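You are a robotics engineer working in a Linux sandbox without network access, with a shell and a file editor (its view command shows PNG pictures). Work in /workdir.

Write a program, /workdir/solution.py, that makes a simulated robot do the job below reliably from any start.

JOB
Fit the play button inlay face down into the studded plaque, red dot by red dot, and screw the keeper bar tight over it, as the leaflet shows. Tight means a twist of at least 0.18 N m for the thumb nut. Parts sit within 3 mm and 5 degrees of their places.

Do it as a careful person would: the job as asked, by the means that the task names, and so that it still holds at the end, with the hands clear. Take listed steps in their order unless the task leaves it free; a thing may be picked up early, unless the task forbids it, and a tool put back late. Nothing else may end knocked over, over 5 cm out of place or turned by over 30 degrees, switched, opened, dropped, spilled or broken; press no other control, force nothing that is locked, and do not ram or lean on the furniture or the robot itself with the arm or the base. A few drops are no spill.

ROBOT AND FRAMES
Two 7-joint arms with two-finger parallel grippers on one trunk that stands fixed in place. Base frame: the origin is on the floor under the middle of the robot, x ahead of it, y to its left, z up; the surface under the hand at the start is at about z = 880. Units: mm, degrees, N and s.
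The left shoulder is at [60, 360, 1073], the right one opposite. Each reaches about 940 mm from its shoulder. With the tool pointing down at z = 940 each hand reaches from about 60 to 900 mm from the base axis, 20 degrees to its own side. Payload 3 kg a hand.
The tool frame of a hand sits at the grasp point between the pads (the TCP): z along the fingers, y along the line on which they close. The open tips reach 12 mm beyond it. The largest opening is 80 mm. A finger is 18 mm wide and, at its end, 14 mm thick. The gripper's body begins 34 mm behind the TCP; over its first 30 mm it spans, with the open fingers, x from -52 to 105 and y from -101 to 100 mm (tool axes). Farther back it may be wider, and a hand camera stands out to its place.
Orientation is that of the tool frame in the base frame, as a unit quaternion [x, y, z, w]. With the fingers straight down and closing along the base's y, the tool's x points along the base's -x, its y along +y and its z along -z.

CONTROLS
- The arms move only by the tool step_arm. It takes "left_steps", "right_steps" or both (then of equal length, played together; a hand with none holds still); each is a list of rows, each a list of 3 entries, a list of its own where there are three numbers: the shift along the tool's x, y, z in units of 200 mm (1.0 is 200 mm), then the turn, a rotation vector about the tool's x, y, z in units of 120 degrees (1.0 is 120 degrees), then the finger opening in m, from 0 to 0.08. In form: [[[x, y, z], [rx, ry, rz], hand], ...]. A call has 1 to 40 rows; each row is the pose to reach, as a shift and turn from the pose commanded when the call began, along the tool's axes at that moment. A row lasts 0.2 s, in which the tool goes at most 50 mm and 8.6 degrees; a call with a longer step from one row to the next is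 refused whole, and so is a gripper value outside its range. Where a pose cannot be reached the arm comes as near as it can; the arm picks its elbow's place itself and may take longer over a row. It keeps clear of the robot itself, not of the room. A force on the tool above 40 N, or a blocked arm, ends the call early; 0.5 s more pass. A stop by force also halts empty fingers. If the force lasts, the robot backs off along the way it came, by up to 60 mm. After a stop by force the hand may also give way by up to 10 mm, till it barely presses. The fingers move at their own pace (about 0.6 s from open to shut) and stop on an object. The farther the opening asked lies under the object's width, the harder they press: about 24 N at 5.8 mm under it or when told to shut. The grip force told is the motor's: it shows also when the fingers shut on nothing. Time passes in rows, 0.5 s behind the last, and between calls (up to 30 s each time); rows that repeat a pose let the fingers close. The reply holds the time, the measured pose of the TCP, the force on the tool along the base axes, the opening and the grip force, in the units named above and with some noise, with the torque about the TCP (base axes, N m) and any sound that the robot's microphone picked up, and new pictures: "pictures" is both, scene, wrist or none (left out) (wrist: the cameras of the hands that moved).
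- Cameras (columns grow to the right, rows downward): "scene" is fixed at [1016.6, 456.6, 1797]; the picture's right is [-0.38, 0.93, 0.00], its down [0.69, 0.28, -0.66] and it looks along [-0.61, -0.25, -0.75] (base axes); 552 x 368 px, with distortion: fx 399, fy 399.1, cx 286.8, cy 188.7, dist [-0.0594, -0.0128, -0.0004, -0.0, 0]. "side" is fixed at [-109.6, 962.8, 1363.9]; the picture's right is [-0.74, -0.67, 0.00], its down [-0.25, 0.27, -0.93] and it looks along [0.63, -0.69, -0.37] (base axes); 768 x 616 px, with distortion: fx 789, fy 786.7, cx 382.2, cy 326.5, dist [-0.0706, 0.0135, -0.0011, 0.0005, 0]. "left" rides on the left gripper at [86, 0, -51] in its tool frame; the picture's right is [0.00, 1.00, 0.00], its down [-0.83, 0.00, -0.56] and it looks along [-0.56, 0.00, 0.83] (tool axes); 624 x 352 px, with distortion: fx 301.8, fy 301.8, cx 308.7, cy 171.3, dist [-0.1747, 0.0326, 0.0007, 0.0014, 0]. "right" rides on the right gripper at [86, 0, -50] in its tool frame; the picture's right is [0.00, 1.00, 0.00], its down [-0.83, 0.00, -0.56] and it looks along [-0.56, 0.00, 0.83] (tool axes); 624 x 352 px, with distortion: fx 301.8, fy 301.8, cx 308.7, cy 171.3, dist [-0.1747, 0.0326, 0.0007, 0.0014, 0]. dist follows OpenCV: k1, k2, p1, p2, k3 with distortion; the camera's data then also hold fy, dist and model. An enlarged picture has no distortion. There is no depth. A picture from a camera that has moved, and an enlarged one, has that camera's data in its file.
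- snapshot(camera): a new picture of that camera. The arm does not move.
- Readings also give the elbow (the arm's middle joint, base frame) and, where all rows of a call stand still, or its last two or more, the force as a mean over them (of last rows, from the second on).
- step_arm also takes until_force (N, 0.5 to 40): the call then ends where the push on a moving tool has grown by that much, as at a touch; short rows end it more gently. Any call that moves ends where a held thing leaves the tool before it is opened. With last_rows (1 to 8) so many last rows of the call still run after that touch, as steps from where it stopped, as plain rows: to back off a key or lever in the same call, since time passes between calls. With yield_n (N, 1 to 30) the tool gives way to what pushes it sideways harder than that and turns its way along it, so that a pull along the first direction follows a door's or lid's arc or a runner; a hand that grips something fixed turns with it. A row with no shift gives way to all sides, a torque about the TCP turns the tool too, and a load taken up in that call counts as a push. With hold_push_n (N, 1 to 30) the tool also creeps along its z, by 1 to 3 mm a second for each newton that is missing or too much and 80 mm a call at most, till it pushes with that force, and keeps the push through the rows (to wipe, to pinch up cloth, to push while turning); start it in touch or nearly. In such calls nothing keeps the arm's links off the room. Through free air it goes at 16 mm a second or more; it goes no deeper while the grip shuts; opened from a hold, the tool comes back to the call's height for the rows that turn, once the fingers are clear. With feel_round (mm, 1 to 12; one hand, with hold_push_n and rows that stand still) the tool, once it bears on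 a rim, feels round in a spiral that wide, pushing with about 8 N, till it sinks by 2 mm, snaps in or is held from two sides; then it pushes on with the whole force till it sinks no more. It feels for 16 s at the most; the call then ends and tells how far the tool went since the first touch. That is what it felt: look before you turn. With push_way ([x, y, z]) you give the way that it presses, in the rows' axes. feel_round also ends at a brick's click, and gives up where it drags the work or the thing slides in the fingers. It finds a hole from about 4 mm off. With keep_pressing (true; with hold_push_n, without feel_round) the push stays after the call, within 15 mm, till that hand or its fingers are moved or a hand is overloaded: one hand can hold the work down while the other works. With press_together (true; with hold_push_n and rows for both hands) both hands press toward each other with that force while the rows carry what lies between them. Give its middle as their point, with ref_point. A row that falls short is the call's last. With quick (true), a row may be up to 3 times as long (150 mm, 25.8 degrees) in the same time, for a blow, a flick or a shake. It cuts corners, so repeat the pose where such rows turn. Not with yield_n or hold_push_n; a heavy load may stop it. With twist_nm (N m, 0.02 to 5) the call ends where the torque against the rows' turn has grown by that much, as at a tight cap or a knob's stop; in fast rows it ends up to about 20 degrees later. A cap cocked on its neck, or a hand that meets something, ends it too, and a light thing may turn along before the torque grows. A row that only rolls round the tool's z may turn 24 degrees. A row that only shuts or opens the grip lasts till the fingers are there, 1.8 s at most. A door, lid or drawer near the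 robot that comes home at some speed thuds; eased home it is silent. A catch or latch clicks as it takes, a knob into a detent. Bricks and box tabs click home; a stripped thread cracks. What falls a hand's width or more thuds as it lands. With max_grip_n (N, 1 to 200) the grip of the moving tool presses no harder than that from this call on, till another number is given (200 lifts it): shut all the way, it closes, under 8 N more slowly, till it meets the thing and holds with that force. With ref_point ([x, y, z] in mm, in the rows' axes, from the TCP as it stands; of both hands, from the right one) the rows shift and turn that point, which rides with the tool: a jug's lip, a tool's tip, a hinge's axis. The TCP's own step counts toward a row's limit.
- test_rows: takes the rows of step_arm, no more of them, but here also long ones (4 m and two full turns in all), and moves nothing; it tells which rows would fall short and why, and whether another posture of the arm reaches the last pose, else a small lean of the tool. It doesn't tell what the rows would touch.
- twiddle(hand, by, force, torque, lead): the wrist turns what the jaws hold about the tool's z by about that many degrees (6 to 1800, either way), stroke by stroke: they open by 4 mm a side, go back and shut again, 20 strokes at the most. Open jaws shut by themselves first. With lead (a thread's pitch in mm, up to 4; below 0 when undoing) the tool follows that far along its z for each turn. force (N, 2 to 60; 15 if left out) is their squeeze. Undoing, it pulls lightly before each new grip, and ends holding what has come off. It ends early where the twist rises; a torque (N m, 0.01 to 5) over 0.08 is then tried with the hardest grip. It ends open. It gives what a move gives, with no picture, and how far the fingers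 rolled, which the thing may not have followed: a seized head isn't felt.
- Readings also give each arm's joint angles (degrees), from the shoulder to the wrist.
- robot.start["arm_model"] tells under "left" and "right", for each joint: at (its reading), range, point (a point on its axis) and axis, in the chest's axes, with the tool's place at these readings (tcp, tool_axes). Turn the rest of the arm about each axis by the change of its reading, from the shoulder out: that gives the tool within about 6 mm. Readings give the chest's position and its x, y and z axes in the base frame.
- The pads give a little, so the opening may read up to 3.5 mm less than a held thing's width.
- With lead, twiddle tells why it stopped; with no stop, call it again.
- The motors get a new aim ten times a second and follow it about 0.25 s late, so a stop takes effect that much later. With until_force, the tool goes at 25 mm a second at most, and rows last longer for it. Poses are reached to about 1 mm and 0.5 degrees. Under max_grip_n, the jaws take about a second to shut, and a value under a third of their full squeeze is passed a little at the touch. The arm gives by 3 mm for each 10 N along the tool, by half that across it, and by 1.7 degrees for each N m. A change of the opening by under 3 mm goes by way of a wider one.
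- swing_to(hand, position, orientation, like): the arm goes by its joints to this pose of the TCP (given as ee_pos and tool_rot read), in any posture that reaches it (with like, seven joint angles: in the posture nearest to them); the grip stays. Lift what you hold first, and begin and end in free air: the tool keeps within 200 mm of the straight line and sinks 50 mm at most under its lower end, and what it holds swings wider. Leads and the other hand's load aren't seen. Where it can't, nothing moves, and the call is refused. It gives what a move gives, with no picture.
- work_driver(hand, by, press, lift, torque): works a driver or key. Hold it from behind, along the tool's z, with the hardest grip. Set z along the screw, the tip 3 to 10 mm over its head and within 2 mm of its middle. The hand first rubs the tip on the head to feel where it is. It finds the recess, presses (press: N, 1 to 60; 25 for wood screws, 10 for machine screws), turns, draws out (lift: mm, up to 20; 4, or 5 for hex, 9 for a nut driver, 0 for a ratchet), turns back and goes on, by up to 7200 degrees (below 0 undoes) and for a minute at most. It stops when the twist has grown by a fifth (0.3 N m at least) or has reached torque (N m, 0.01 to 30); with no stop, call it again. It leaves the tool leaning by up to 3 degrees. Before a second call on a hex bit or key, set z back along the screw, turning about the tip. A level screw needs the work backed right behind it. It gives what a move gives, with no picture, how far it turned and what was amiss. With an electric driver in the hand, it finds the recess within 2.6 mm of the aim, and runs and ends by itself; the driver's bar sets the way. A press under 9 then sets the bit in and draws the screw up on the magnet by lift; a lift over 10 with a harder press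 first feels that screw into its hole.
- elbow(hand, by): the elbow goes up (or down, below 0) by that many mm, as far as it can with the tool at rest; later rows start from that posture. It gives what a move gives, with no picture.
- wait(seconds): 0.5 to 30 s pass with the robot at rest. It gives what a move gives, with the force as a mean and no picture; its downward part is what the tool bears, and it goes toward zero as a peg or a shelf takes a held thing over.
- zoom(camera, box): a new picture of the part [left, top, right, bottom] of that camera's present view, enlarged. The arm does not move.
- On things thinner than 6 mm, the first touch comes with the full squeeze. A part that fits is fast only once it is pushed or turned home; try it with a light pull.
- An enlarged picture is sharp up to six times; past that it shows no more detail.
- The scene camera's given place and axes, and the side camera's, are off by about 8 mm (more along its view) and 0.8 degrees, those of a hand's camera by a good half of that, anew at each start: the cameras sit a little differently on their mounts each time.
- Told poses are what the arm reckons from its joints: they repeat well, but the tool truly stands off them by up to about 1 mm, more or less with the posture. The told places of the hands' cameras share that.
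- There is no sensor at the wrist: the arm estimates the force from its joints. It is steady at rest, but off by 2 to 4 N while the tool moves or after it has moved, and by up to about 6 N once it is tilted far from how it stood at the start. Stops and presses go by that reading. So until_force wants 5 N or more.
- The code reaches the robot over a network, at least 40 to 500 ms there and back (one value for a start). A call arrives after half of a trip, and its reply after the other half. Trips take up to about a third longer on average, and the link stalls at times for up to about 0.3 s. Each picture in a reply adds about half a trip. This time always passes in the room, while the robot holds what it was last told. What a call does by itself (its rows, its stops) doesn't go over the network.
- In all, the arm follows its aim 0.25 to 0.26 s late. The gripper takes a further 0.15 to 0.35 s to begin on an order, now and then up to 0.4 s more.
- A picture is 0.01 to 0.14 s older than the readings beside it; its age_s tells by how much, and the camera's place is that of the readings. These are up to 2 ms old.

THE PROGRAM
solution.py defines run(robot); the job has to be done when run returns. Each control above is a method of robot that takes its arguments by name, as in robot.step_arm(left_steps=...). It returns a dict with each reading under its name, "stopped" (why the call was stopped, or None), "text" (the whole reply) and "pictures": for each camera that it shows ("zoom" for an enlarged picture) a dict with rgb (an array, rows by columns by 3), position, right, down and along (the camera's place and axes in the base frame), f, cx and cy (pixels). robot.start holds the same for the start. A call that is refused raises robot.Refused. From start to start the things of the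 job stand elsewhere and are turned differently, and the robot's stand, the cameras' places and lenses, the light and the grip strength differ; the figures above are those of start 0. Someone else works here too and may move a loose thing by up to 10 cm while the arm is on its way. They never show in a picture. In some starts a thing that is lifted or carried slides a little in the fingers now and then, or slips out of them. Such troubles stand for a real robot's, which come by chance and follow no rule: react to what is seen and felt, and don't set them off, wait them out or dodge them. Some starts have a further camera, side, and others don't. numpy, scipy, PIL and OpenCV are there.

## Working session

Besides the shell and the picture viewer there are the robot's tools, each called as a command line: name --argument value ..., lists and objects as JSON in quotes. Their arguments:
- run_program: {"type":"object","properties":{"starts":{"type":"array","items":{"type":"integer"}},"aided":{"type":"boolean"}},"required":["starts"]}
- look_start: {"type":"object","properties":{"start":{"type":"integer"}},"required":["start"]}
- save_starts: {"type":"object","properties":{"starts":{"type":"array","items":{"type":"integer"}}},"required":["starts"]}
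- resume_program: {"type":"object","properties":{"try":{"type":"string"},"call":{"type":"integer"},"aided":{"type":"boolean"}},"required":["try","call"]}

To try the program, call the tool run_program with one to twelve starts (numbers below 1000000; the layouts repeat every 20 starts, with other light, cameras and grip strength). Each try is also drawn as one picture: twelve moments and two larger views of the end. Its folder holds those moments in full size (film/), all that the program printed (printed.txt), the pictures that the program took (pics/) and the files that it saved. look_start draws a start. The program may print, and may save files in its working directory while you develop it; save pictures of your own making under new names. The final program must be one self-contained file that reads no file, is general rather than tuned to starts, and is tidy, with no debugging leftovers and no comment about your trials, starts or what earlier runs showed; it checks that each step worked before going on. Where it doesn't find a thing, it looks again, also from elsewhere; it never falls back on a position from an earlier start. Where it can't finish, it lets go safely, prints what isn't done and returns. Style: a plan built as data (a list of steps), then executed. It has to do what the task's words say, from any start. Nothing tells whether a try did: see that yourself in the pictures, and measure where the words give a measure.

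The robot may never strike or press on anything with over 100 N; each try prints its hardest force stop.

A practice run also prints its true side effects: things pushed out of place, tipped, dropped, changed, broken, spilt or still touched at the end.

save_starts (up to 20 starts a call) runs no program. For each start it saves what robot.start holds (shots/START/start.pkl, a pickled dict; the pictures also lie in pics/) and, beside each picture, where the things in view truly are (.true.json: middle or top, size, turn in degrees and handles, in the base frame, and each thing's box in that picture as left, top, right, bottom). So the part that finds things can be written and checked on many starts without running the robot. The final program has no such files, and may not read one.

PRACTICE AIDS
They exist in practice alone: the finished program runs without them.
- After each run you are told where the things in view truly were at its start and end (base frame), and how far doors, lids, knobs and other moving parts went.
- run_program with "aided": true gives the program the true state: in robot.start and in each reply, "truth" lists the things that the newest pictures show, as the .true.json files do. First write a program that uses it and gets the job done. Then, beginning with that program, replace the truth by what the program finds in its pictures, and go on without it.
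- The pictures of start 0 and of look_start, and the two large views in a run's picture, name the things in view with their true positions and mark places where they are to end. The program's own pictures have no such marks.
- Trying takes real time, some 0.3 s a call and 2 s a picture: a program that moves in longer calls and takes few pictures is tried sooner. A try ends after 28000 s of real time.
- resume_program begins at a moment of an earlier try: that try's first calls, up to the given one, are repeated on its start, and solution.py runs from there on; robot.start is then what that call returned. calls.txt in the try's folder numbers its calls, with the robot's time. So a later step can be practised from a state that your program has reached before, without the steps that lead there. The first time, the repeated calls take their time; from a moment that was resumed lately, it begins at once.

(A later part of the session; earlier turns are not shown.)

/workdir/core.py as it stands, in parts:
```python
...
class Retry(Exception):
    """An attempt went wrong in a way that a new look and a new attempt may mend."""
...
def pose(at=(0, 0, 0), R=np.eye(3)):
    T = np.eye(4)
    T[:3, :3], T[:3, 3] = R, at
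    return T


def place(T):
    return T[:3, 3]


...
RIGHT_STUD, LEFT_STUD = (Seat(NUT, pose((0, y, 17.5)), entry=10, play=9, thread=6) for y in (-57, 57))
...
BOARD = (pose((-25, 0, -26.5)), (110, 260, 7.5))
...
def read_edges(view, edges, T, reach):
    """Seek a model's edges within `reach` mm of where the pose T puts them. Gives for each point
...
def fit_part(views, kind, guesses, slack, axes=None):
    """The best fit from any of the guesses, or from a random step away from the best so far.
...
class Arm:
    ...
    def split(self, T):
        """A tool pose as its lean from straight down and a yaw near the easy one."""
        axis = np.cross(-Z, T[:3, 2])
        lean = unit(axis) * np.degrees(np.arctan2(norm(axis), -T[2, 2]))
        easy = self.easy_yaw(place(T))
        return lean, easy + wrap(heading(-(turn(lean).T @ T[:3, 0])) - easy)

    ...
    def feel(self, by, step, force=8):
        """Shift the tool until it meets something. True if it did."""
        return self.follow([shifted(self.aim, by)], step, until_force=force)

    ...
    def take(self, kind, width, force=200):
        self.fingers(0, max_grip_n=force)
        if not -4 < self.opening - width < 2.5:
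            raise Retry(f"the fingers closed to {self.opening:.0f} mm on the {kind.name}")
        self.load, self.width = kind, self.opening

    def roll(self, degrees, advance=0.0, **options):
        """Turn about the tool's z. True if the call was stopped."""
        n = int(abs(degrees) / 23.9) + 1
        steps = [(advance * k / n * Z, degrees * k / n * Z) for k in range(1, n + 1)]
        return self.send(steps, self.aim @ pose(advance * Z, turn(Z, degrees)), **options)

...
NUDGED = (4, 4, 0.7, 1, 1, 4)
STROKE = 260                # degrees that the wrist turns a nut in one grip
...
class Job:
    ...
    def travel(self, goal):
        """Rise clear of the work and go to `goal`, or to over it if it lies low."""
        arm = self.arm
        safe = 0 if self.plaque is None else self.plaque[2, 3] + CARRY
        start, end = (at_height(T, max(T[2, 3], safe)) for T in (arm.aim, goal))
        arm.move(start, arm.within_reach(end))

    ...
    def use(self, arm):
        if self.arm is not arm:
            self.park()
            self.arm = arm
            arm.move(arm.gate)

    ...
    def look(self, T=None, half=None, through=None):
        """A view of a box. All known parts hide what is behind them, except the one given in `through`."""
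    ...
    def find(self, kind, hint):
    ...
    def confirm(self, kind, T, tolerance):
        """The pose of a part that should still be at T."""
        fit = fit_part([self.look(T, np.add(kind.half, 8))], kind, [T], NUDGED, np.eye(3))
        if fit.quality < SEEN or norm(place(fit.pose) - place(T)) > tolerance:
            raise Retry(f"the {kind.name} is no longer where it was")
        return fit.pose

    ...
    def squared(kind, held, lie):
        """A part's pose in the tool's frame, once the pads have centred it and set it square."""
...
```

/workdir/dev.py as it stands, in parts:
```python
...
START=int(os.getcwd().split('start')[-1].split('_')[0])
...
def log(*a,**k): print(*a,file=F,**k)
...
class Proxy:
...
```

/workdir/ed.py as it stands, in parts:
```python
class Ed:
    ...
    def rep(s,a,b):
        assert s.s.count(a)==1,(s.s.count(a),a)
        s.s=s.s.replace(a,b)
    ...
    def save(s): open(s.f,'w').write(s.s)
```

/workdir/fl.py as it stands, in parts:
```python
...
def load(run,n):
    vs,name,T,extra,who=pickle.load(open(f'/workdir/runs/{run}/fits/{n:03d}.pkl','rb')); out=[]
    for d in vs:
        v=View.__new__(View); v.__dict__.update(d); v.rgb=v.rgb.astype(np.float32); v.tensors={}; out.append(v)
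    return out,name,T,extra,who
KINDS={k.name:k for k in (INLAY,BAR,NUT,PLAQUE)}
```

```bash
cd /workdir; sed -n 800,1170p core.py
```

```text
            yaws = range(0, 360, 15) if kind is NUT else heading(T[:3, 0]) + np.array([0, 180])
            for yaw, shift in product(yaws, kind.shifts):
                clearance = kind.clearance if tilt(T) < 90 else 2
                at = carry(T, shift * X) + (TIP + clearance - kind.half[2]) * Z
                yield pose(at, down(yaw)), 2 * kind.half[1], abs(shift) / 8
        elif lie == "leaning":
            for yaw, out in product(heading(axis) + np.array([0, 180]), (0, 2, 4)):
                at = carry(T, 2 * Z) + out * unit(axis * (1, 1, 0)) + (TIP - 6) * Z
                yield pose(at, down(yaw)), 2 * kind.half[1], out / 2
        else:
            for yaw, shift, depth in product(heading(axis) + np.array([90, -90]), kind.shifts, (11, 3.5)):
                at = carry(T, shift * X) + (TIP + kind.half[1] - depth) * Z
                yield pose(at, down(yaw)), 2 * kind.half[2], abs(shift) / 8 + (11 - depth) / 4

    def seat_tool(self, arm, seat, held):
        """The tool pose that brings a part, held so, to rest on its seat."""
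        rest = arm.plaque @ shifted(seat.pose, seat.thread * Z)
        tools = [rest @ pose(R=turn(Z, spin)) @ inv(held) for spin in seat.kind.spins]
        wanted = heading(arm.plaque[:3, 0]) + 90 * arm.sign
        return min(tools, key=lambda T: abs(wrap(arm.split(T)[1] - wanted)))

    def pick(self, seat, T, failed):
        """Grip the part at T and lift it. `failed` collects the grips that met something."""
        kind, lie = seat.kind, self.lie(seat.kind, T)

        def cost(arm, tool, width, extra):
            points = carry(tool, np.vstack([finger_points(width + 12), HAND_BODY]))
            extra += self.clash(points, skip=T) + self.effort(arm, tool)
            extra += 20 * sum(norm(place(tool) - place(F)) < 5 and tool[:3, 0] @ F[:3, 0] > 0.9 for F in failed)
            if lie == "flat" and tilt(T) < 90:
                extra += 8 * (arm.strain(self.seat_tool(arm, seat, inv(tool) @ T)) > 0)
            return extra

        arm, tool, width, _ = min(((arm, *grip) for arm in self.arms.values() for grip in self.grips(kind, T)),
                                  key=lambda option: cost(*option))
        self.use(arm)
        arm.grip = width + 12
        self.travel(tool)
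        top = corners(T, kind.half)[:, 2].max() if lie == "flat" else T[2, 3] + kind.half[1]
        failed.append(tool)
        if arm.feel((top + 6 + TIP - arm.aim[2, 3]) * Z, 8):
            raise Retry(f"the hand met something over the {kind.name}")
        failed.pop()
        seen = self.confirm(kind, T, 8)
        spin = 0 if kind is NUT else wrap(heading(seen[:3, 0]) - heading(T[:3, 0]))
        tool = pose(place(tool) + place(seen) - place(T), turn(Z, spin) @ tool[:3, :3])
        arm.settle(at_height(tool, arm.aim[2, 3]))
        if arm.feel((tool[2, 3] - arm.aim[2, 3] - 2 * (lie == "on edge")) * Z, 2.5, force=6):
            arm.move(shifted(arm.aim, 0.8 * Z))
            if arm.tool[2, 3] - TIP > top - 2:
                failed.append(tool)
                raise Retry(f"the fingers met something beside the {kind.name}")
        seen = self.confirm(kind, seen, 4)
        arm.take(kind, width)
        arm.held = self.squared(kind, inv(arm.tool) @ seen, lie)
        arm.move(shifted(arm.aim, 12 * Z), step=6)
        self.loose = [(k, P) for k, P in self.loose if k is not kind or norm(place(P) - place(T)) > 25]
        self.travel(arm.aim)

    @staticmethod
    def squared(kind, held, lie):
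        """A part's pose in the tool's frame, once the pads have centred it and set it square."""
        if lie == "on edge":
            z = Y * np.sign(held[1, 2])
            x = X if kind is NUT else unit(held[:3, 0] * (1, 0, 1))
        else:
            z = unit(held[:3, 2] * (1, 0, 1))
            x = np.cross(Y, z) * (1 if kind is NUT else np.sign(np.cross(Y, z) @ held[:3, 0]))
        return pose(place(held) * (1, 0, 1), np.array([x, np.cross(z, x), z]).T)

    def stand_up(self, T):
        """Push the foot of a leaning bar toward what it leans on, till it stands on edge there."""
        push = -unit(T[:3, 2] * (1, 1, 0))
        box = corners(T, BAR.half)
        tip = place(T) - (np.abs((box - place(T)) @ push).max() + 6) * push
        tip[2] = box[:, 2].min() + 3.5
        options = []
        for arm, side in product(self.arms.values(), (1, -1)):
            R = turn(np.cross(Z, push), -14) @ down(heading(push) + 90 * side)
            options.append((arm, pose(tip - R @ (0, 40 * side, TIP), R)))
        arm, tool = min(options, key=lambda option: self.effort(*option))
        self.use(arm)
        arm.grip = 80
        self.travel(tool)
        if arm.feel((tool[2, 3] - arm.aim[2, 3]) * Z, 6, force=6):
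            arm.move(shifted(arm.aim, Z))
        if arm.tool[2, 3] < tool[2, 3] + 4:
            arm.feel(24 * push, 1.5, force=6)
            arm.move(shifted(arm.aim, -4 * push))
        self.travel(arm.aim)

    # ---- putting down

    def set_down(self):
        """Lay the held part flat on a free spot. Gives the pose that it should come to lie in."""
        arm, kind = self.arm, self.arm.load
        part = arm.tool @ arm.held
        lie, lean = self.lie(kind, part), arm.split(arm.tool)[1]
        axis = part[:3, 2] * np.sign(part[2, 2])
        options = []
        for rest, yaw in product(RESTS[kind], (90, -90)):
            yaw += heading(self.plaque[:3, 0])
            ahead = np.degrees(np.arctan2(axis @ turn(Z, lean) @ X, axis[2]))
            before = rotvec(down(lean).T @ arm.tool[:3, :3])[1]
            pitch = 0 if lie == "on edge" else np.clip(before - ahead, -20, 20)
            T = pose(R=down(yaw, pitch)) @ arm.held
            foot = corners(T, kind.half)[:, 2].min()
            tool = pose(carry(self.plaque, rest) - place(T) * (1, 1, 0) - foot * Z, down(yaw, pitch))
            T = tool @ arm.held
            footprint = carry(pose(carry(self.plaque, rest) + 3 * Z, turn(Z, yaw)), patch(*np.add(kind.half[:2], 8), step=8))
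            cost = self.clash(footprint) + arm.strain(tool) + RESTS[kind].index(rest) + abs(wrap(yaw - lean)) / 90
            options.append((cost, tool, T))
        _, tool, T = min(options, key=lambda option: option[0])
        self.travel(tool)
        arm.move(shifted(tool, 12 * Z), step=12)
        arm.feel(-22 * Z, 2, force=6)
        width = arm.opening
        if lie == "on edge":
            way = -unit(T[:3, 2] * (1, 1, 0))
            arm.fingers(width + 32)
            arm.move(at_height(arm.aim, T[2, 3] + kind.half[1] - 4.5 + TIP))
            arm.move(shifted(arm.aim, 27 * way), step=4)
            T = shifted(T, 14 * way)
        else:
            arm.fingers(min(width + 14, 80))
        self.travel(arm.aim)
        return pose(place(T), turn(Z, heading(T[:3, 0])))

    def turn_over(self):
        """Pass a nut that is held upside down to the other hand, which takes it from its other face."""
        giver, taker = self.arm, self.other(self.arm)
        meet = carry(self.plaque, (-60, -110, 280))
        offer = pose(meet, turn(X, 90 * giver.sign) @ down(0))
        self.travel(pose(meet - 60 * giver.sign * Y, down(0)))
        giver.move(offer)
        self.measure_load()
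        R = turn(X, 90 * taker.sign) @ down(90 * taker.sign)
        depth = TIP + NUT.clearance - NUT.half[2]
        nut = giver.tool @ giver.held
        self.arm = taker
        try:
            taker.grip = 46
            ready = pose(place(nut) - R @ ((depth + 100) * Z), R)
            taker.move(at_height(ready, max(taker.aim[2, 3], ready[2, 3])), ready, ready @ pose(70 * Z))
            nut = self.confirm(NUT, nut, 8)
            tool = pose(place(nut) - R @ (depth * Z), R)
            taker.settle(tool @ pose(-20 * Z))
            if taker.feel(R @ (20 * Z), 3, force=6):
                raise Retry("the hands met while passing the nut")
            taker.take(NUT, 2 * NUT.half[1])
            taker.held = self.squared(NUT, inv(taker.tool) @ nut, "flat")
            giver.fingers(46)
        finally:
            spare, self.arm = (giver, taker) if taker.load else (taker, giver)
            spare.fingers(46)
            spare.move(spare.aim @ pose(-90 * Z))
            spare.move(spare.berth)
            self.arm.move(self.arm.within_reach(pose(meet - 60 * Z, down(self.arm.split(self.arm.aim)[1]))))
        self.travel(at_height(taker.aim, self.plaque[2, 3] + CARRY))

    def well_held(self, seat):
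        """Whether the held part can go to its seat as it sits in the fingers."""
        arm, kind = self.arm, seat.kind
        tool = self.seat_tool(arm, seat, arm.held)
        x, _, z = place(arm.held)
        return (norm(arm.split(tool)[0]) < 15 and arm.strain(tool) == 0
                and abs(x) < max(kind.shifts) + 4.5 and z + kind.half[2] > TIP - 0.5)

    def insert(self, seat):
        """Bring the held part down on its seat and let go. False if it needs a new grip first."""
        arm, kind = self.arm, seat.kind
        for attempt in range(4):
            self.travel(self.seat_tool(arm, seat, arm.held))
            self.measure_load()
            if not self.well_held(seat):
                return False
            self.measure_plaque()
            tool = self.seat_tool(arm, seat, arm.held)
            arm.settle(shifted(tool, (seat.entry + 4) * Z))
            arm.feel(-(seat.entry + 8) * Z, 1.5, force=7)
            if attempt and arm.tool[2, 3] > tool[2, 3] + 3:
                arm.send([(0 * Z, 0 * Z)] * 3, arm.aim, hold_push_n=8, feel_round=3)
                arm.aim = arm.tool
                arm.feel(min(tool[2, 3] - 4 - arm.aim[2, 3], 0) * Z, 1.5, force=7)
            if arm.tool[2, 3] < tool[2, 3] + 3:
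                arm.fingers(2 * kind.half[1] + seat.play)
                self.travel(arm.aim)
                return True
            arm.move(shifted(arm.aim, 10 * Z), step=4)
        return False

    def install(self, seat):
        """Find a part for this seat, lay it right if need be, put it in and see that it sits."""
        kind, hint, failed = seat.kind, None, []
        for _ in range(12):
            try:
                T, hint = self.find(kind, hint), None
                if kind is BAR and self.lie(kind, T) == "leaning":
                    self.stand_up(T)
                    hint = pose(place(T), turn(Z, heading(T[:3, 0])))
                    continue
                self.pick(seat, T, failed)
                self.measure_load()
                if kind is NUT and tilt(self.arm.tool @ self.arm.held) > 160:
                    self.turn_over()
                    self.measure_load()
                if not (self.well_held(seat) and self.insert(seat)):
                    hint = self.set_down()
                    continue
                hint = self.plaque @ seat.pose
                self.measure_plaque()
                offset, error = self.measure_seat(seat, seat.thread)
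                if norm(offset - seat.thread * Z) > 2.5 or error > 4:
                    raise Retry(f"the {kind.name} does not sit right")
                self.seated[seat] = shifted(seat.pose, offset)
                return
            except Retry as trouble:
                print(f"{trouble}; trying again")
                hint = self.let_go(hint)
        raise Stuck(f"the {kind.name} could not be put in place")

    def let_go(self, hint=None):
        """Put down whatever is held and raise the hand. Gives where to look for the part."""
        arm = self.arm
        try:
            if arm.load:
                return self.set_down()
        except Retry as trouble:
            print(trouble)
        if arm.grip == 0:
            arm.fingers(min(arm.opening + 10, 80))
        if self.plaque is not None:
            arm.follow([arm.within_reach(at_height(arm.aim, max(arm.aim[2, 3], self.plaque[2, 3] + CARRY)))], 10)
        return hint

    # ---- screwing

    def gap(self, seat):
        """How high a nut stands over its seat, seen from above with the hand that is to turn it."""
        top = self.plaque @ seat.pose
        poses = {arm: pose(place(top), down(heading(top[:3, 0]) + 90 * arm.sign)) for arm in self.arms.values()}
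        self.use(min(poses, key=lambda arm: arm.strain(poses[arm]) + (arm is not self.arm)))
        self.arm.grip = 2 * NUT.half[1] + seat.play
        self.travel(poses[self.arm])
        self.measure_plaque()
        offset, _ = self.measure_seat(seat, self.seated[seat][2, 3] - seat.pose[2, 3])
        self.seated[seat] = shifted(seat.pose, offset)
        return offset[2]

    def straddle(self, seat):
        """Lower the open fingers round a nut on its stud, with the wrist wound back for a stroke."""
        arm = self.arm
        nut = carry(self.plaque, place(seat.pose) * (1, 1, 0) + self.seated[seat][2, 3] * Z)
        grip = pose(nut + (TIP + NUT.clearance - NUT.half[2]) * Z, down(arm.easy_yaw(nut) + STROKE / 2))
        self.travel(grip)
        arm.settle(shifted(grip, 16 * Z))
        if arm.feel(-16 * Z, 4):
            raise Retry("the fingers met something beside the nut")

    def stroke(self, seat, degrees, **options):
        """Grip the nut, turn it clockwise and let go. Gives the turn, and the twist that the nut bore at the end.
        The arm's estimate of the twist shifts as it moves, so that is read at rest, as the drop on letting go."""
        arm, width = self.arm, 2 * NUT.half[1]
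        arm.take(NUT, width, SQUEEZE)
        before = arm.split(arm.aim)[1]
        arm.roll(degrees, PITCH * degrees / 360, **options)
        turned, twist = before - arm.split(arm.aim)[1], arm.twist
        arm.fingers(width + seat.play)
        return turned, twist - arm.twist

    def screw(self, seat, travel):
        """Screw a nut down by so many mm, or till it resists."""
        left = travel / PITCH * 360
        while left > 20:
            wanted = min(left, STROKE)
            turned, _ = self.stroke(seat, wanted, twist_nm=0.3)
            self.seated[seat] = shifted(self.seated[seat], -PITCH * turned / 360 * Z)
            self.arm.roll(-turned)
            left = left - wanted if turned > wanted - 1 else 0

    def run_down(self, seat):
        """Run a nut down to just over the bar; tightened alone, it would tip the bar up."""
        for _ in range(5):
            try:
                gap = self.gap(seat)
                if gap < 1.2:
                    return
                self.straddle(seat)
                self.screw(seat, gap - 0.6)
            except Retry as trouble:
                print(f"{trouble}; trying again")
                self.let_go()
        raise Stuck("the nut does not run down its stud")

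    def tighten(self, seat):
        """Screw a nut down on the bar, then nudge it on till it is seen to bear the full twist.
        The pads pass on the most at one phase of the nut's knurl, hence several nudges."""
        for attempt in range(6):
            try:
                gap = self.gap(seat)
                self.straddle(seat)
                if attempt or seat not in self.tight:
                    self.screw(seat, max(gap, 0) + 1.2)
                twists = (self.stroke(seat, 6.5)[1] for _ in range(10))
                twist = next((twist for twist in twists if twist >= TIGHT), None)
                if twist and self.gap(seat) < 2:
                    print(f"the nut bears {twist:.2f} N m")
                    self.tight.add(seat)
                    return
            except Retry as trouble:
                print(f"{trouble}; trying again")
                self.let_go()
        raise Stuck("the nut does not come tight")

    def check_all(self):
        """Look over the finished work."""
        for seat in list(self.seated):
            for yaw in (45, -45, 90):
                point = place(self.plaque @ seat.pose)
                self.travel(self.vantage(self.arm, point, 170, 0, self.arm.easy_yaw(point) - self.arm.sign * yaw))
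                try:
                    self.measure_plaque()
                    offset, error = self.measure_seat(seat, 0)
                except Retry:
                    continue
                if norm(offset) < 3 and error < 5:
                    print(f"the {seat.kind.name} sits {norm(offset):.1f} mm and {error:.1f} degrees from its place")
                    break
            else:
                raise Stuck(f"the {seat.kind.name} is not seen in its place")

    def withdraw(self):
        self.let_go()
        self.arm.grip = 80
        self.park()


PLAN = [
    ("find the plaque", Job.find_plaque),
    ("measure it with the right camera", Job.calibrate, "right"),
    ("measure it with the left camera", Job.calibrate, "left"),
    ("fit the inlay into the pocket", Job.install, POCKET),
    ("lay the keeper bar over the studs", Job.install, STUDS),
    ("put a nut on the right stud", Job.install, RIGHT_STUD),
    ("run the right nut down", Job.run_down, RIGHT_STUD),
    ("put a nut on the left stud", Job.install, LEFT_STUD),
    ("tighten the left nut", Job.tighten, LEFT_STUD),
    ("tighten the right nut", Job.tighten, RIGHT_STUD),
    ("try the left nut again", Job.tighten, LEFT_STUD),
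    ("check the work", Job.check_all),
]


def run(robot):
    job = Job(robot)
    for number, (name, action, *arguments) in enumerate(PLAN):
        try:
            action(job, *arguments)
        except (Retry, Stuck, robot.Refused) as trouble:
            print(f"Stopped: {trouble}. Not done:", "; ".join(step[0] for step in PLAN[number:]))
            break
        print("done:", name)
    try:
        job.withdraw()
    except (Retry, robot.Refused) as trouble:
        print(f"The hand could not be withdrawn: {trouble}")
```

```bash
cd /workdir; cat dev.py; cat stub.py; cat fl.py; cat fm.py; cat ed.py; cat L LL; python fm.py 3 460 014_start49:34,35 014_start50:34,35
```

```text
import sys,os,pickle,traceback,time,shutil,importlib.util
import numpy as np, cv2
shutil.copy('/workdir/core.py','core_used.py')
spec=importlib.util.spec_from_file_location('core','core_used.py'); core=importlib.util.module_from_spec(spec); sys.modules['core']=core; spec.loader.exec_module(core)
from core import *
np.set_printoptions(suppress=True,linewidth=250)
START=int(os.getcwd().split('start')[-1].split('_')[0])
F=open('dbg.txt','w',buffering=1); NOTES=[]; N=[0]; CALL=[0]; TM=[0]
def log(*a,**k): print(*a,file=F,**k)
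def note(*a):
    t=' '.join(map(str,a)); log('##',t)
    if not t.startswith('done') and ' sits ' not in t: NOTES.append(f'[{TM[0]:.0f}s] '+t)
core.print=note
def who():
    return '>'.join(f.name for f in traceback.extract_stack() if f.filename.endswith('core_used.py') and f.name not in('run','send','follow','polish','<listcomp>','<lambda>'))
def desc(T): return f'{place(T).round(1)} yaw {heading(T[:3,0]):.1f} tilt {tilt(T):.1f}'
class Proxy:
    def __init__(s,r): s.r=r; s.start=r.start; s.Refused=r.Refused
    def step_arm(s,**k):
        CALL[0]+=1; r=s.r.step_arm(**k); sd='left' if 'left_steps' in k else 'right'; TM[0]=r['t']
        extra=[l[:160] for l in r['text'].split('\n') if not l.startswith(('left_','right_','chest','t:')) and 'joints allow' not in l]
        R=Rotation.from_quat(r[sd+'_tool_rot']).as_matrix()
        log(CALL[0],who(),sd[0],r['t'],r[sd+'_ee_pos'],'yaw %.0f tl %.0f'%(heading(-R[:,0]),np.degrees(np.arccos(np.clip(-R[2,2],-1,1)))),'F',r[sd+'_ft_force'],'Tz',r[sd+'_torque'][2],'op',r[sd+'_opening'],r[sd+'_gripper_force'],'j7',round(r[sd+'_joint angles'][6]),extra or '',end='')
        return r
    def pic(s,r):
        CALL[0]+=1
        if 'truth' in r: log('   TRUE',[(t['name'][-3:],t['centre'],t['yaw'],t['tilt']) for t in r['truth'] if t['name'] in('thumb nut','keeper bar','play button inlay')])
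        return r
    def zoom(s,**k): return s.pic(s.r.zoom(**k))
    def snapshot(s,**k): return s.pic(s.r.snapshot(**k))
    def __getattr__(s,n):
        f=getattr(s.r,n)
        def g(**k):
            CALL[0]+=1; r=f(**k); log(CALL[0],n,k,[l[:150] for l in r['text'].split('\n') if not l.startswith(('left_','right_','chest'))]); return r
        return g
def overlay(v,edges,T):
    im=np.clip(v.rgb*1.2,0,255).astype(np.uint8)[...,::-1].copy()
    P,_,m,w,s=read_edges(v,edges,T,1)
    for a,q in zip(v.project(P),s): cv2.circle(im,tuple(a.round().astype(int).tolist()),1,(0,255,0) if q>.4 else (255,0,255),-1)
    return im
def keep(views,edges,fit,name,extra):
    N[0]+=1; os.makedirs('fits',exist_ok=True)
    log(f'   FIT{N[0]} c{CALL[0]}',who(),name,desc(fit.pose),'q %.2f s %.0f'%(fit.quality,fit.score))
    cv2.imwrite(f'fits/{N[0]:03d}.jpg',np.hstack([overlay(v,edges,fit.pose) for v in views]))
    pickle.dump(([dict(rgb=v.rgb.astype(np.uint8),told=v.told,mount=v.mount.copy(),focal=v.focal,middle=v.middle,size=v.size,bend=v.bend,blockers=v.blockers) for v in views],name,fit.pose,extra,who()),open(f'fits/{N[0]:03d}.pkl','wb'))
_fp,_rf,_sc=core.fit_part,core.refine,core.scan; depth=[0]
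def fp(views,kind,guesses,slack,axes=None):
    depth[0]+=1; f=_fp(views,kind,guesses,slack,axes); depth[0]-=1; keep(views,kind.edges,f,kind.name,(guesses,slack,axes)); return f
def rf(views,edges,*a,**k):
    f=_rf(views,edges,*a,**k)
    if not depth[0]: keep(views,edges,f,'plaque',a)
    return f
def sc(view,kind,*a):
    r=_sc(view,kind,*a); log('   scan',kind.name,[(round(float(s),2),place(T)[:2].round().tolist(),round(heading(T[:3,0]))) for s,T in r]); return r
core.fit_part,core.refine,core.scan=fp,rf,sc
_send=core.Arm.send
def send(self,*a,**k):
    try: return _send(self,*a,**k)
    finally: log(' lag',(place(self.tool)-place(self.aim)).round(1))
core.Arm.send=send
def run(robot):
    t=time.process_time()
    try: core.run(Proxy(robot))
    except Exception: NOTES.append(traceback.format_exc()[-700:]); log(traceback.format_exc())
    print('\n'.join(n for n in NOTES if 'bears' not in n)); print('twists',[n.split()[-3] for n in NOTES if 'bears' in n],end=' '); print('t',TM[0],'cpu',round(time.process_time()-t))
import sys; sys.path.insert(0,'/workdir')
from dev import run
import pickle,numpy as np,core
from core import *
np.set_printoptions(suppress=True,precision=2,linewidth=200)
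def load(run,n):
    vs,name,T,extra,who=pickle.load(open(f'/workdir/runs/{run}/fits/{n:03d}.pkl','rb')); out=[]
    for d in vs:
        v=View.__new__(View); v.__dict__.update(d); v.rgb=v.rgb.astype(np.float32); v.tensors={}; out.append(v)
    return out,name,T,extra,who
KINDS={k.name:k for k in (INLAY,BAR,NUT,PLAQUE)}
import sys,cv2,numpy as np
# fm.py cols width run:n ...
cols,W=int(sys.argv[1]),int(sys.argv[2]); ims=[]
for a in sys.argv[3:]:
    r,ns=a.split(':')
    for n in ns.split(','):
        i=cv2.imread(f'runs/{r}/fits/{int(n):03d}.jpg'); i=cv2.resize(i,(W,int(i.shape[0]*W/i.shape[1])),interpolation=cv2.INTER_AREA)
        cv2.putText(i,f'{r[4:]} {n}',(5,18),0,0.6,(255,255,255),2); ims.append(i)
H=max(i.shape[0] for i in ims); ims=[cv2.copyMakeBorder(i,0,H-i.shape[0],0,0,0) for i in ims]
while len(ims)%cols: ims.append(ims[0]*0)
cv2.imwrite('v/a.png',np.vstack([np.hstack(ims[k:k+cols]) for k in range(0,len(ims),cols)]))
class Ed:
    def __init__(s,f='/workdir/core.py'): s.f=f; s.s=open(f).read()
    def rep(s,a,b):
        assert s.s.count(a)==1,(s.s.count(a),a)
        s.s=s.s.replace(a,b)
    def between(s,a,b,new):
        assert s.s.count(a)==1,(s.s.count(a),a)
        i=s.s.index(a); j=s.s.index(b,i); s.s=s.s[:i]+new+s.s[j:]
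    def save(s): open(s.f,'w').write(s.s)
#!/bin/bash
# compact log
sed -E 's/\["(left|right) joints allow[^]]*\]"\]?,? ?//; s/install>//; s/>travel>move/>tr/; s/the force on the tool changed by as much.*/FORCE/; s/the torque grew by.*/TWIST/; s/stopped in row/ST/; s/\((left|right) hand\)://' $1/dbg.txt
#!/bin/bash
# LL run from_time to_time : compact log between robot times
./L $1 | awk -v a=$2 -v b=$3 '/^[0-9]+ /{t=$4} t>=a && t<=b' | sed -E "s/\('lay', \[[^]]*910.0\][^)]*\), //; s/\('bar', \[[^]]*92[01].0\][^)]*\), //; s/\.0([],)])/\1/g; s/ F \[[^,]*, [^,]*, ([^]]*)\] Tz [^ ]*/ Fz \1/; s/ j7 -?[0-9]+//; s/thumb //; s/ lag .*//" | awk '/TRUE/{if($0==p)next; p=$0}1' | cut -c1-200
```

View /workdir/v/a.png

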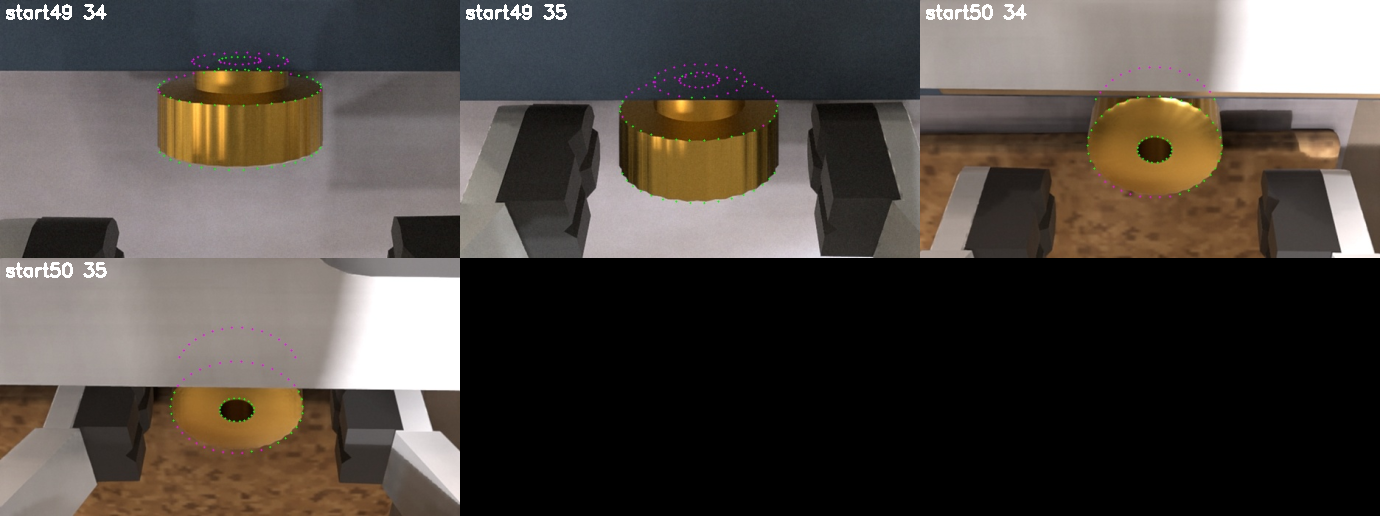

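```bash
cd /workdir; cat tw.py; cat > tw.py <<'E'
import sys,re
for run in sys.argv[1:]:
    out=[];prev=None
    for l in open(f'runs/{run}/dbg.txt'):
        m=re.match(r'(\d+) (\S+) (\w) ([\d.]+) .*yaw (-?\d+) .* Tz (\S+) op (\S+) (\S+)',l)
        if not m:
            if l.startswith('##'): out.append('|'+l[3:].strip()[:14]+'\n   ' if 'bears' not in l else '|')
            continue
        w=m[2]
        if 'stroke>roll' in w: prev=(float(m[6]),'TW' if 'torque grew' in l else '',int(m[5]),m[8])
        elif 'stroke>fingers' in w and prev:
            out.append(('n' if 'genexpr' in w else 's')+'%.2f%s'%(prev[0]-float(m[6]),prev[1])); g=prev[3]; prev=None
    s=' '.join(out); print(run,'grip',g,s[s.find('|done: put a nu'):].replace('\n','').replace('|done: ','|')[:900])
E
python tw.py 014_start42 014_start52 014_start50 014_start43 014_start45 014_start46 014_start47 014_start48 014_start51 014_start53 014_start55 014_start56
```

```text
import sys,re
for d in sys.argv[1:]:
    print(d); prev=None; out=[]
    for l in open(d+'/dbg.txt'):
        m=re.match(r'(\d+) (\S+) (\w) ([\d.]+) \[(.*?)\] yaw (\S+) tl \S+ F \[(.*?)\] Tz (\S+) op (\S+) (\S+) j7 (\S+) (.*)',l)
        if m:
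            who=m[2]
            if who.endswith('take>fingers') and 'screw' in who: t0=float(m[8]); j0=int(m[11]); g=m[10]
            if who.endswith('screw>roll') and float(m[9])<28: t1=float(m[8]); j1=int(m[11]); st='S' if 'stopped' in l else ' '; F=m[7]
            if who.endswith('screw>fingers'): out.append(f'{j1-j0}{st}[{t0:.2f} {t1:.2f} {float(m[8]):.2f}]')
        elif 'gap>measure_seat' in l:
            print('    ',' '.join(out)); out=[]; print('  z',re.search(r'\[(.*?)\]',l)[1].split()[1:],end='')
        elif l.startswith('##') and ('bears' in l or 'done: run' in l): print('  ',l.strip(),end='')
    print('\n grip',g)
014_start42 grip 22.9 |put a nu    s0.02 s-0.01 s0.02 s0.02 s0.08 s0.01 s0.09 |run the     |put a nu    s0.02 s0.00 s0.02 s-0.01 s0.01 s-0.02 s-0.02 s-0.03 s0.06 s0.02TW n0.10 n-0.05 n-0.05 n0.13 n0.14 n0.10 n0.01 n0.02 n-0.06 n0.15 s0.04 s0.13TW n0.12 n0.08 n0.06 n0.01 n0.10 n0.15 n0.23 | |tighten     s0.01 s-0.03TW n0.03 n-0.01 n0.12 n0.10 n0.11 n0.12 n0.10 n0.05 n0.19 n0.06 s-0.08 s0.07 n0.09 n0.21 n0.17 n0.06 n0.00 n-0.08 n0.21 n0.22 | |tighten     n0.28 | |try the     |the inlay sits    |the keeper bar    |the thumb nut     |the thumb nut     |check th   
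014_start52 grip 20.8 |put a nu    s0.26 s0.07 s0.07 s0.12 s-0.03 s0.09 s0.05 |run the     |put a nu    s0.06 s-0.06 s0.00 s-0.07 s-0.02 s0.00 s-0.02 s-0.06 s0.13 s-0.01 n0.17 n-0.10 n0.04 n0.18 n0.05 n0.10 n0.13 n0.07 n-0.07 n0.18 s0.14 s-0.05 n0.18 n0.11 n0.06 n-0.04 n0.21 n0.09 n0.10 n0.14 n0.00 n-0.06 s0.06 s-0.02 n0.20 n0.21 n0.07 n-0.07 n-0.09 n0.27 | |tighten     s0.12 s0.08TW n0.06 n-0.04 n-0.07 n0.15 n0.21 n0.20 n0.20 n0.25 | |tighten     n0.25 | |try the     |the inlay sits    |the keeper bar    |the thumb nut     |the thumb nut     |check th   
014_start50 grip 20.1 |put a nu    s-0.01 s0.01 s-0.12 s-0.06 s-0.01 s-0.01 s-0.04 |run the     |the thumb nut     |the thumb nut     |the thumb nut     |the thumb nut     |the thumb nut     |the thumb nut     |the thumb nut     |the thumb nut     |put a nu    s0.03 s-0.08 s-0.01 s0.00 s-0.09 s-0.11 s-0.05 s0.02 s0.00 n0.10 n0.12 n0.24 | |tighten     s-0.10 s0.06TW n0.31 | |tighten     n0.06 n0.03 n0.24 | |try the     |the inlay sits    |the keeper bar    |the thumb nut     |the thumb nut     |check th   
014_start43 grip 20.8 |put a nu    s-0.01 s-0.04 s0.04 s0.00 s0.00 s0.04 s-0.03 |run the     |put a nu    s-0.02 s-0.08 s-0.01 s0.01 s0.01 s-0.01 s0.01 s-0.05 s0.01TW n0.19 n0.16 n0.18 n0.20 n0.18 n0.12 n-0.01 n-0.02 n0.21 n0.31 | |tighten     s0.01 s0.00TW n0.20 n0.11 n0.03 n0.00 n0.22 | |tighten     n0.13 n0.06 n-0.01 n0.21 n0.27 | |try the     |the inlay sits    |the keeper bar    |the thumb nut     |the thumb nut     |check th   
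014_start45 grip 27.5 |put a nu    s-0.03 s0.08 s-0.02 s0.01 s-0.05 s-0.01 s-0.02 |run the     |put a nu    s-0.02 s0.03 s0.10 s0.03 s-0.01 s0.03 s0.00 s0.08 s-0.04TW n0.08 n0.03 n0.35 | |tighten     s0.02 s-0.16TW n0.06 n0.30 | |tighten     n0.11 n-0.10 n0.39 | |try the     |the inlay sits    |the keeper bar    |the thumb nut     |the thumb nut     |check th   
014_start46 grip 28.6 |put a nu    s-0.09 s-0.18 s0.00 s0.00 s0.04 s-0.07 s0.00 |run the     |put a nu    s-0.05 s0.00 s0.12 s-0.04 s0.02 s-0.05 s-0.16 s-0.18 s-0.06TW n0.09 n0.05 n0.13 n0.03 n0.04 n0.43 | |tighten     s0.14 s-0.01TW n0.07 n0.10 n0.04 n0.23 | |tighten     n0.45 | |try the     |the inlay sits    |the keeper bar    |the thumb nut     |the thumb nut     |check th   
014_start47 grip 29.8 |put a nu    s0.22 s0.03 s0.06 s0.04 s-0.06 s0.06 s0.03 |run the     |the thumb nut     |put a nu    s-0.04 s0.01 s0.01 s0.08 s0.02 s-0.07 s0.09 s0.02 s0.08 s0.04TW n0.01 n-0.01 n0.11 n0.15 n0.30 | |tighten     s0.04 s0.14 s0.01TW n0.11 n0.08 n0.24 | |tighten     n0.32 | |try the     |the inlay sits    |the keeper bar    |the thumb nut     |the thumb nut     |check th   
014_start48 grip 26.1 |put a nu    s-0.07 s0.00 s0.00 s0.12 s-0.10 s-0.02 s-0.27 |run the     |put a nu    s0.02 s0.03 s-0.07 s-0.10 s0.04 s-0.06 s0.10 s-0.13 s-0.13TW n0.16 n0.15 n0.31 | |tighten     s0.22 s0.11TW n0.18 n0.34 | |tighten     n-0.07 n0.11 n0.12 n0.19 n0.19 n0.02 n0.00 n0.26 | |try the     |the inlay sits    |the keeper bar    |the thumb nut     |the thumb nut     |check th   Traceback (most recent call last):
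  File "/workdir/tw.py", line 4, in <module>
    for l in open(f'runs/{run}/dbg.txt'):
             ~~~~^^^^^^^^^^^^^^^^^^^^^^^
FileNotFoundError: [Errno 2] No such file or directory: 'runs/014_start51/dbg.txt'
```

```bash
cd /workdir; cat > e1.py <<'E'
from ed import Ed
e=Ed()
e.rep('''    def find_plaque(self):''','''    def look_at_loose(self, T, half):
        """A view of a loose part, which may lie partly behind the board or the plaque."""
        view = self.look(T, half)
        view.blockers += [(self.plaque @ at, np.subtract(size, 0.5)) for at, size in (BOARD, SLAB)]
        return view

    def find_plaque(self):''')
e.rep('''FIXTURES = [BOARD,
            (pose((-25, 0, -9.5)), (89, 73, 9.5)),                                   # plaque
''','''SLAB = (pose((-25, 0, -9.5)), (89, 73, 9.5))                                          # the plaque's body
FIXTURES = [BOARD, SLAB,
''')
e.rep('''        fit = fit_part([self.look(T, np.add(kind.half, 8))], kind, [T], NUDGED, np.eye(3))''','''        fit = fit_part([self.look_at_loose(T, np.add(kind.half, 8))], kind, [T], NUDGED, np.eye(3))''')
e.save()
E
cat > t1.py <<'E'
from fl import *
import sys,glob,os,re
# compare confirm / inspect qualities with and without fixture blockers
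for run in sorted(os.listdir('runs')):
    if not run.startswith('014'): continue
    plaque=None; out=[]
    for f in sorted(glob.glob(f'runs/{run}/fits/*.pkl')):
        n=int(f[-7:-4]); views,name,T,extra,who=load(run,n)
        if name=='plaque': plaque=T; continue
        if not who.endswith(('confirm','inspect')): continue
        k=KINDS[name]
        def q(): return min(read_edges(v,k.edges,T,1)[4].mean() for v in views)
        a=q()
        for v in views: v.blockers=v.blockers+[(plaque@at,np.subtract(s,0.5)) for at,s in FIXTURES[:2]]
        b=q()
        if abs(a-b)>0.03 or b<0.6: out.append(f'{n}{who.split(">")[-1][0]}{name[-3]} {a:.2f}>{b:.2f}')
    print(run[4:],'; '.join(out[:22]))
E
python t1.py 2>&1 | grep -v Warn | cut -c1-420
```

```text
start42 26in 0.51>0.51; 41in 0.50>0.50
start43 12cb 0.24>0.24; 22in 0.51>0.51; 23cn 0.66>0.82; 24cn 0.65>0.81; 35in 0.51>0.51
start45 25in 0.53>0.53; 38in 0.56>0.56
start46 20in 0.55>0.55; 21cn 0.67>0.78; 22cn 0.62>0.75; 35in 0.51>0.51
start47 20in 0.50>0.50; 25in 0.53>0.53; 38in 0.55>0.55; 39cn 0.10>0.10; 41in 0.54>0.54
start48 20in 0.47>0.44; 21cn 0.58>0.75; 22cn 0.59>0.75; 33in 0.53>0.53
start49 20in 0.52>0.52; 33in 0.51>0.51; 34cn 0.50>0.68; 35cn 0.39>0.72; 37in 0.51>0.51; 38cn 0.56>0.77; 39cn 0.38>0.72; 41in 0.51>0.51; 42cn 0.54>0.76; 43cn 0.38>0.75; 45in 0.50>0.50; 46cn 0.57>0.80; 47cn 0.39>0.72; 49in 0.52>0.52; 50cn 0.53>0.74; 51cn 0.39>0.72; 53in 0.53>0.53; 54cn 0.56>0.79; 55cn 0.38>0.70; 57in 0.52>0.52; 58cn 0.53>0.73; 59cn 0.37>0.68
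start50 20in 0.54>0.54; 33in 0.54>0.54; 34cn 0.62>0.76; 35cn 0.42>0.64; 37in 0.53>0.53; 38cn 0.60>0.73; 39cn 0.45>0.68; 41in 0.52>0.52; 42cn 0.61>0.75; 43cn 0.40>0.63; 45in 0.51>0.51; 46cn 0.63>0.77; 47cn 0.42>0.66; 49in 0.50>0.50; 50cn 0.59>0.73; 51cn 0.39>0.61; 53in 0.52>0.52; 54cn 0.60>0.74; 55cn 0.41>0.61; 57in 0.52>0.52; 58cn 0.59>0.73; 59cn 0.42>0.64
start52 28in 0.49>0.49; 48in 0.52>0.52; 53in 0.52>0.52
start53 12cb 0.12>0.12; 22in 0.53>0.53; 23cn 0.68>0.79; 24cn 0.65>0.81; 35in 0.52>0.52
start55 24in 0.58>0.58; 39in 0.54>0.54
start56 21in 0.52>0.52; 34in 0.51>0.51; 39in 0.51>0.51
```

```bash
cd /workdir; cat > e1.py <<'E'
from ed import Ed
e=Ed()
e.rep('''FIXTURES = [BOARD,
            (pose((-25, 0, -9.5)), (89, 73, 9.5)),                                   # plaque
''','''SLAB = (pose((-25, 0, -9.5)), (89, 73, 9.5))
FIXTURES = [BOARD, SLAB,
''')
e.rep('''        fit = fit_part([self.look(T, np.add(kind.half, 8))], kind, [T], NUDGED, np.eye(3))''','''        view = self.look(T, np.add(kind.half, 8))
        view.blockers += [(self.plaque @ at, np.subtract(half, 0.5)) for at, half in (BOARD, SLAB)]
        fit = fit_part([view], kind, [T], NUDGED, np.eye(3))''')
e.rep('''`failed` collects the grips that met something."""''','''`failed` collects the grips that did not work."""''')
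e.rep('''        self.use(arm)
        arm.grip = width + 12
        self.travel(tool)
''','''        failed.append(tool)
        self.use(arm)
        arm.grip = width + 12
        self.travel(tool)
''')
e.rep('''        failed.append(tool)
        if arm.feel((top''','''        if arm.feel((top''')
e.rep('''        failed.pop()
        seen = self.confirm(kind, T, 8)''','''        seen = self.confirm(kind, T, 8)''')
e.rep('''                failed.append(tool)
                raise Retry(f"the fingers met''','''                raise Retry(f"the fingers met''')
e.rep('''        arm.take(kind, width)
        arm.held = self.squared(kind, inv(arm.tool) @ seen, lie)''','''        arm.take(kind, width)
        failed.pop()
        arm.held = self.squared(kind, inv(arm.tool) @ seen, lie)''')
e.save()
E
python e1.py; grep -n "TRUE" runs/014_start42/dbg.txt | tail -3 | cut -c1-400; python - <<'E'
import json,glob
f=sorted(glob.glob('/workdir/shots/0/pics/*scene*.true.json'))[0]
for t in json.load(open(f)) if isinstance(json.load(open(f)),list) else json.load(open(f)).get('things',[]): 
    if t['name'] in('thumb nut',) or 'plaque' in t['name']: print(t)
E
```

```text
507:   TRUE [('lay', [580.0, -30.0, 910.0], -91.0, 0), ('bar', [579.0, -30.0, 920.0], -91.0, 0), ('nut', [579.0, -88.0, 931.0], -165.0, 0), ('nut', [581.0, 26.0, 931.0], 107.0, 0)]
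511:   TRUE [('lay', [580.0, -30.0, 910.0], -91.0, 0), ('bar', [579.0, -30.0, 920.0], -91.0, 0), ('nut', [579.0, -88.0, 931.0], -165.0, 0), ('nut', [581.0, 26.0, 931.0], 107.0, 0)]
513:   TRUE [('lay', [580.0, -30.0, 910.0], -91.0, 0), ('bar', [579.0, -30.0, 920.0], -91.0, 0), ('nut', [579.0, -88.0, 931.0], -165.0, 0), ('nut', [581.0, 26.0, 931.0], 107.0, 0)]
{'name': 'thumb nut', 'centre': [555.0, -236.0, 901.0], 'size': [26.0, 25.0, 13.0], 'yaw': 50.0, 'tilt': 0, 'foot_top_z': [895.0, 908.0], 'box': [110, 214, 120, 223]}
{'name': 'thumb nut', 'centre': [462.0, -227.0, 901.0], 'size': [26.0, 25.0, 13.0], 'yaw': -152.0, 'tilt': 0, 'foot_top_z': [895.0, 908.0], 'box': [132, 192, 142, 200]}
{'name': 'painted plaque', 'centre': [689.0, -473.0, 936.0], 'size': [146.0, 178.0, 19.0], 'yaw': -90.0, 'tilt': 0, 'foot_top_z': [927.0, 946.0], 'box': [-7, 189, 57, 258]}
{'name': 'studded plaque', 'centre': [555.0, 20.0, 918.0], 'size': [146.0, 178.0, 46.0], 'yaw': -90.0, 'tilt': 0, 'foot_top_z': [895.0, 941.0], 'box': [150, 212, 234, 286]}
```

```bash
cd /workdir; cat >> dev.py <<'E'
# ---- twist experiment
_stroke=core.Job.stroke; LAST={}
_sa=Proxy.step_arm
def sa(s,**k):
    r=_sa(s,**k); LAST['truth']=r.get('truth'); return r
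Proxy.step_arm=sa
def stroke(self,seat,degrees,**o):
    r=_stroke(self,seat,degrees,**o); tr=LAST['truth'] or []
    nuts=[t for t in tr if t['name']=='thumb nut']; pl=[t['yaw'] for t in tr if t['name']=='studded plaque']
    if nuts:
        n=min(nuts,key=lambda t:norm(np.subtract(t['centre'],place(self.arm.tool))))
        log('   STROKE',degrees,'%.2f'%r[1],'nutyaw',n['yaw'],'z',n['centre'][2],'plaque',pl)
    return r
core.Job.stroke=stroke
_screw=core.Job.screw
def screw(self,seat,travel):
    if CONTROL and not self.tight and seat is RIGHT_STUD and travel>3:
        log('   CONTROL',[round(self.stroke(seat,6.5)[1],2) for _ in range(12)]); self.arm.roll(-78)
    return _screw(self,seat,travel)
CONTROL=START in (57,58,59,69)
core.Job.screw=screw
E
cp stub.py solution.py
```

```text
(no output)
```

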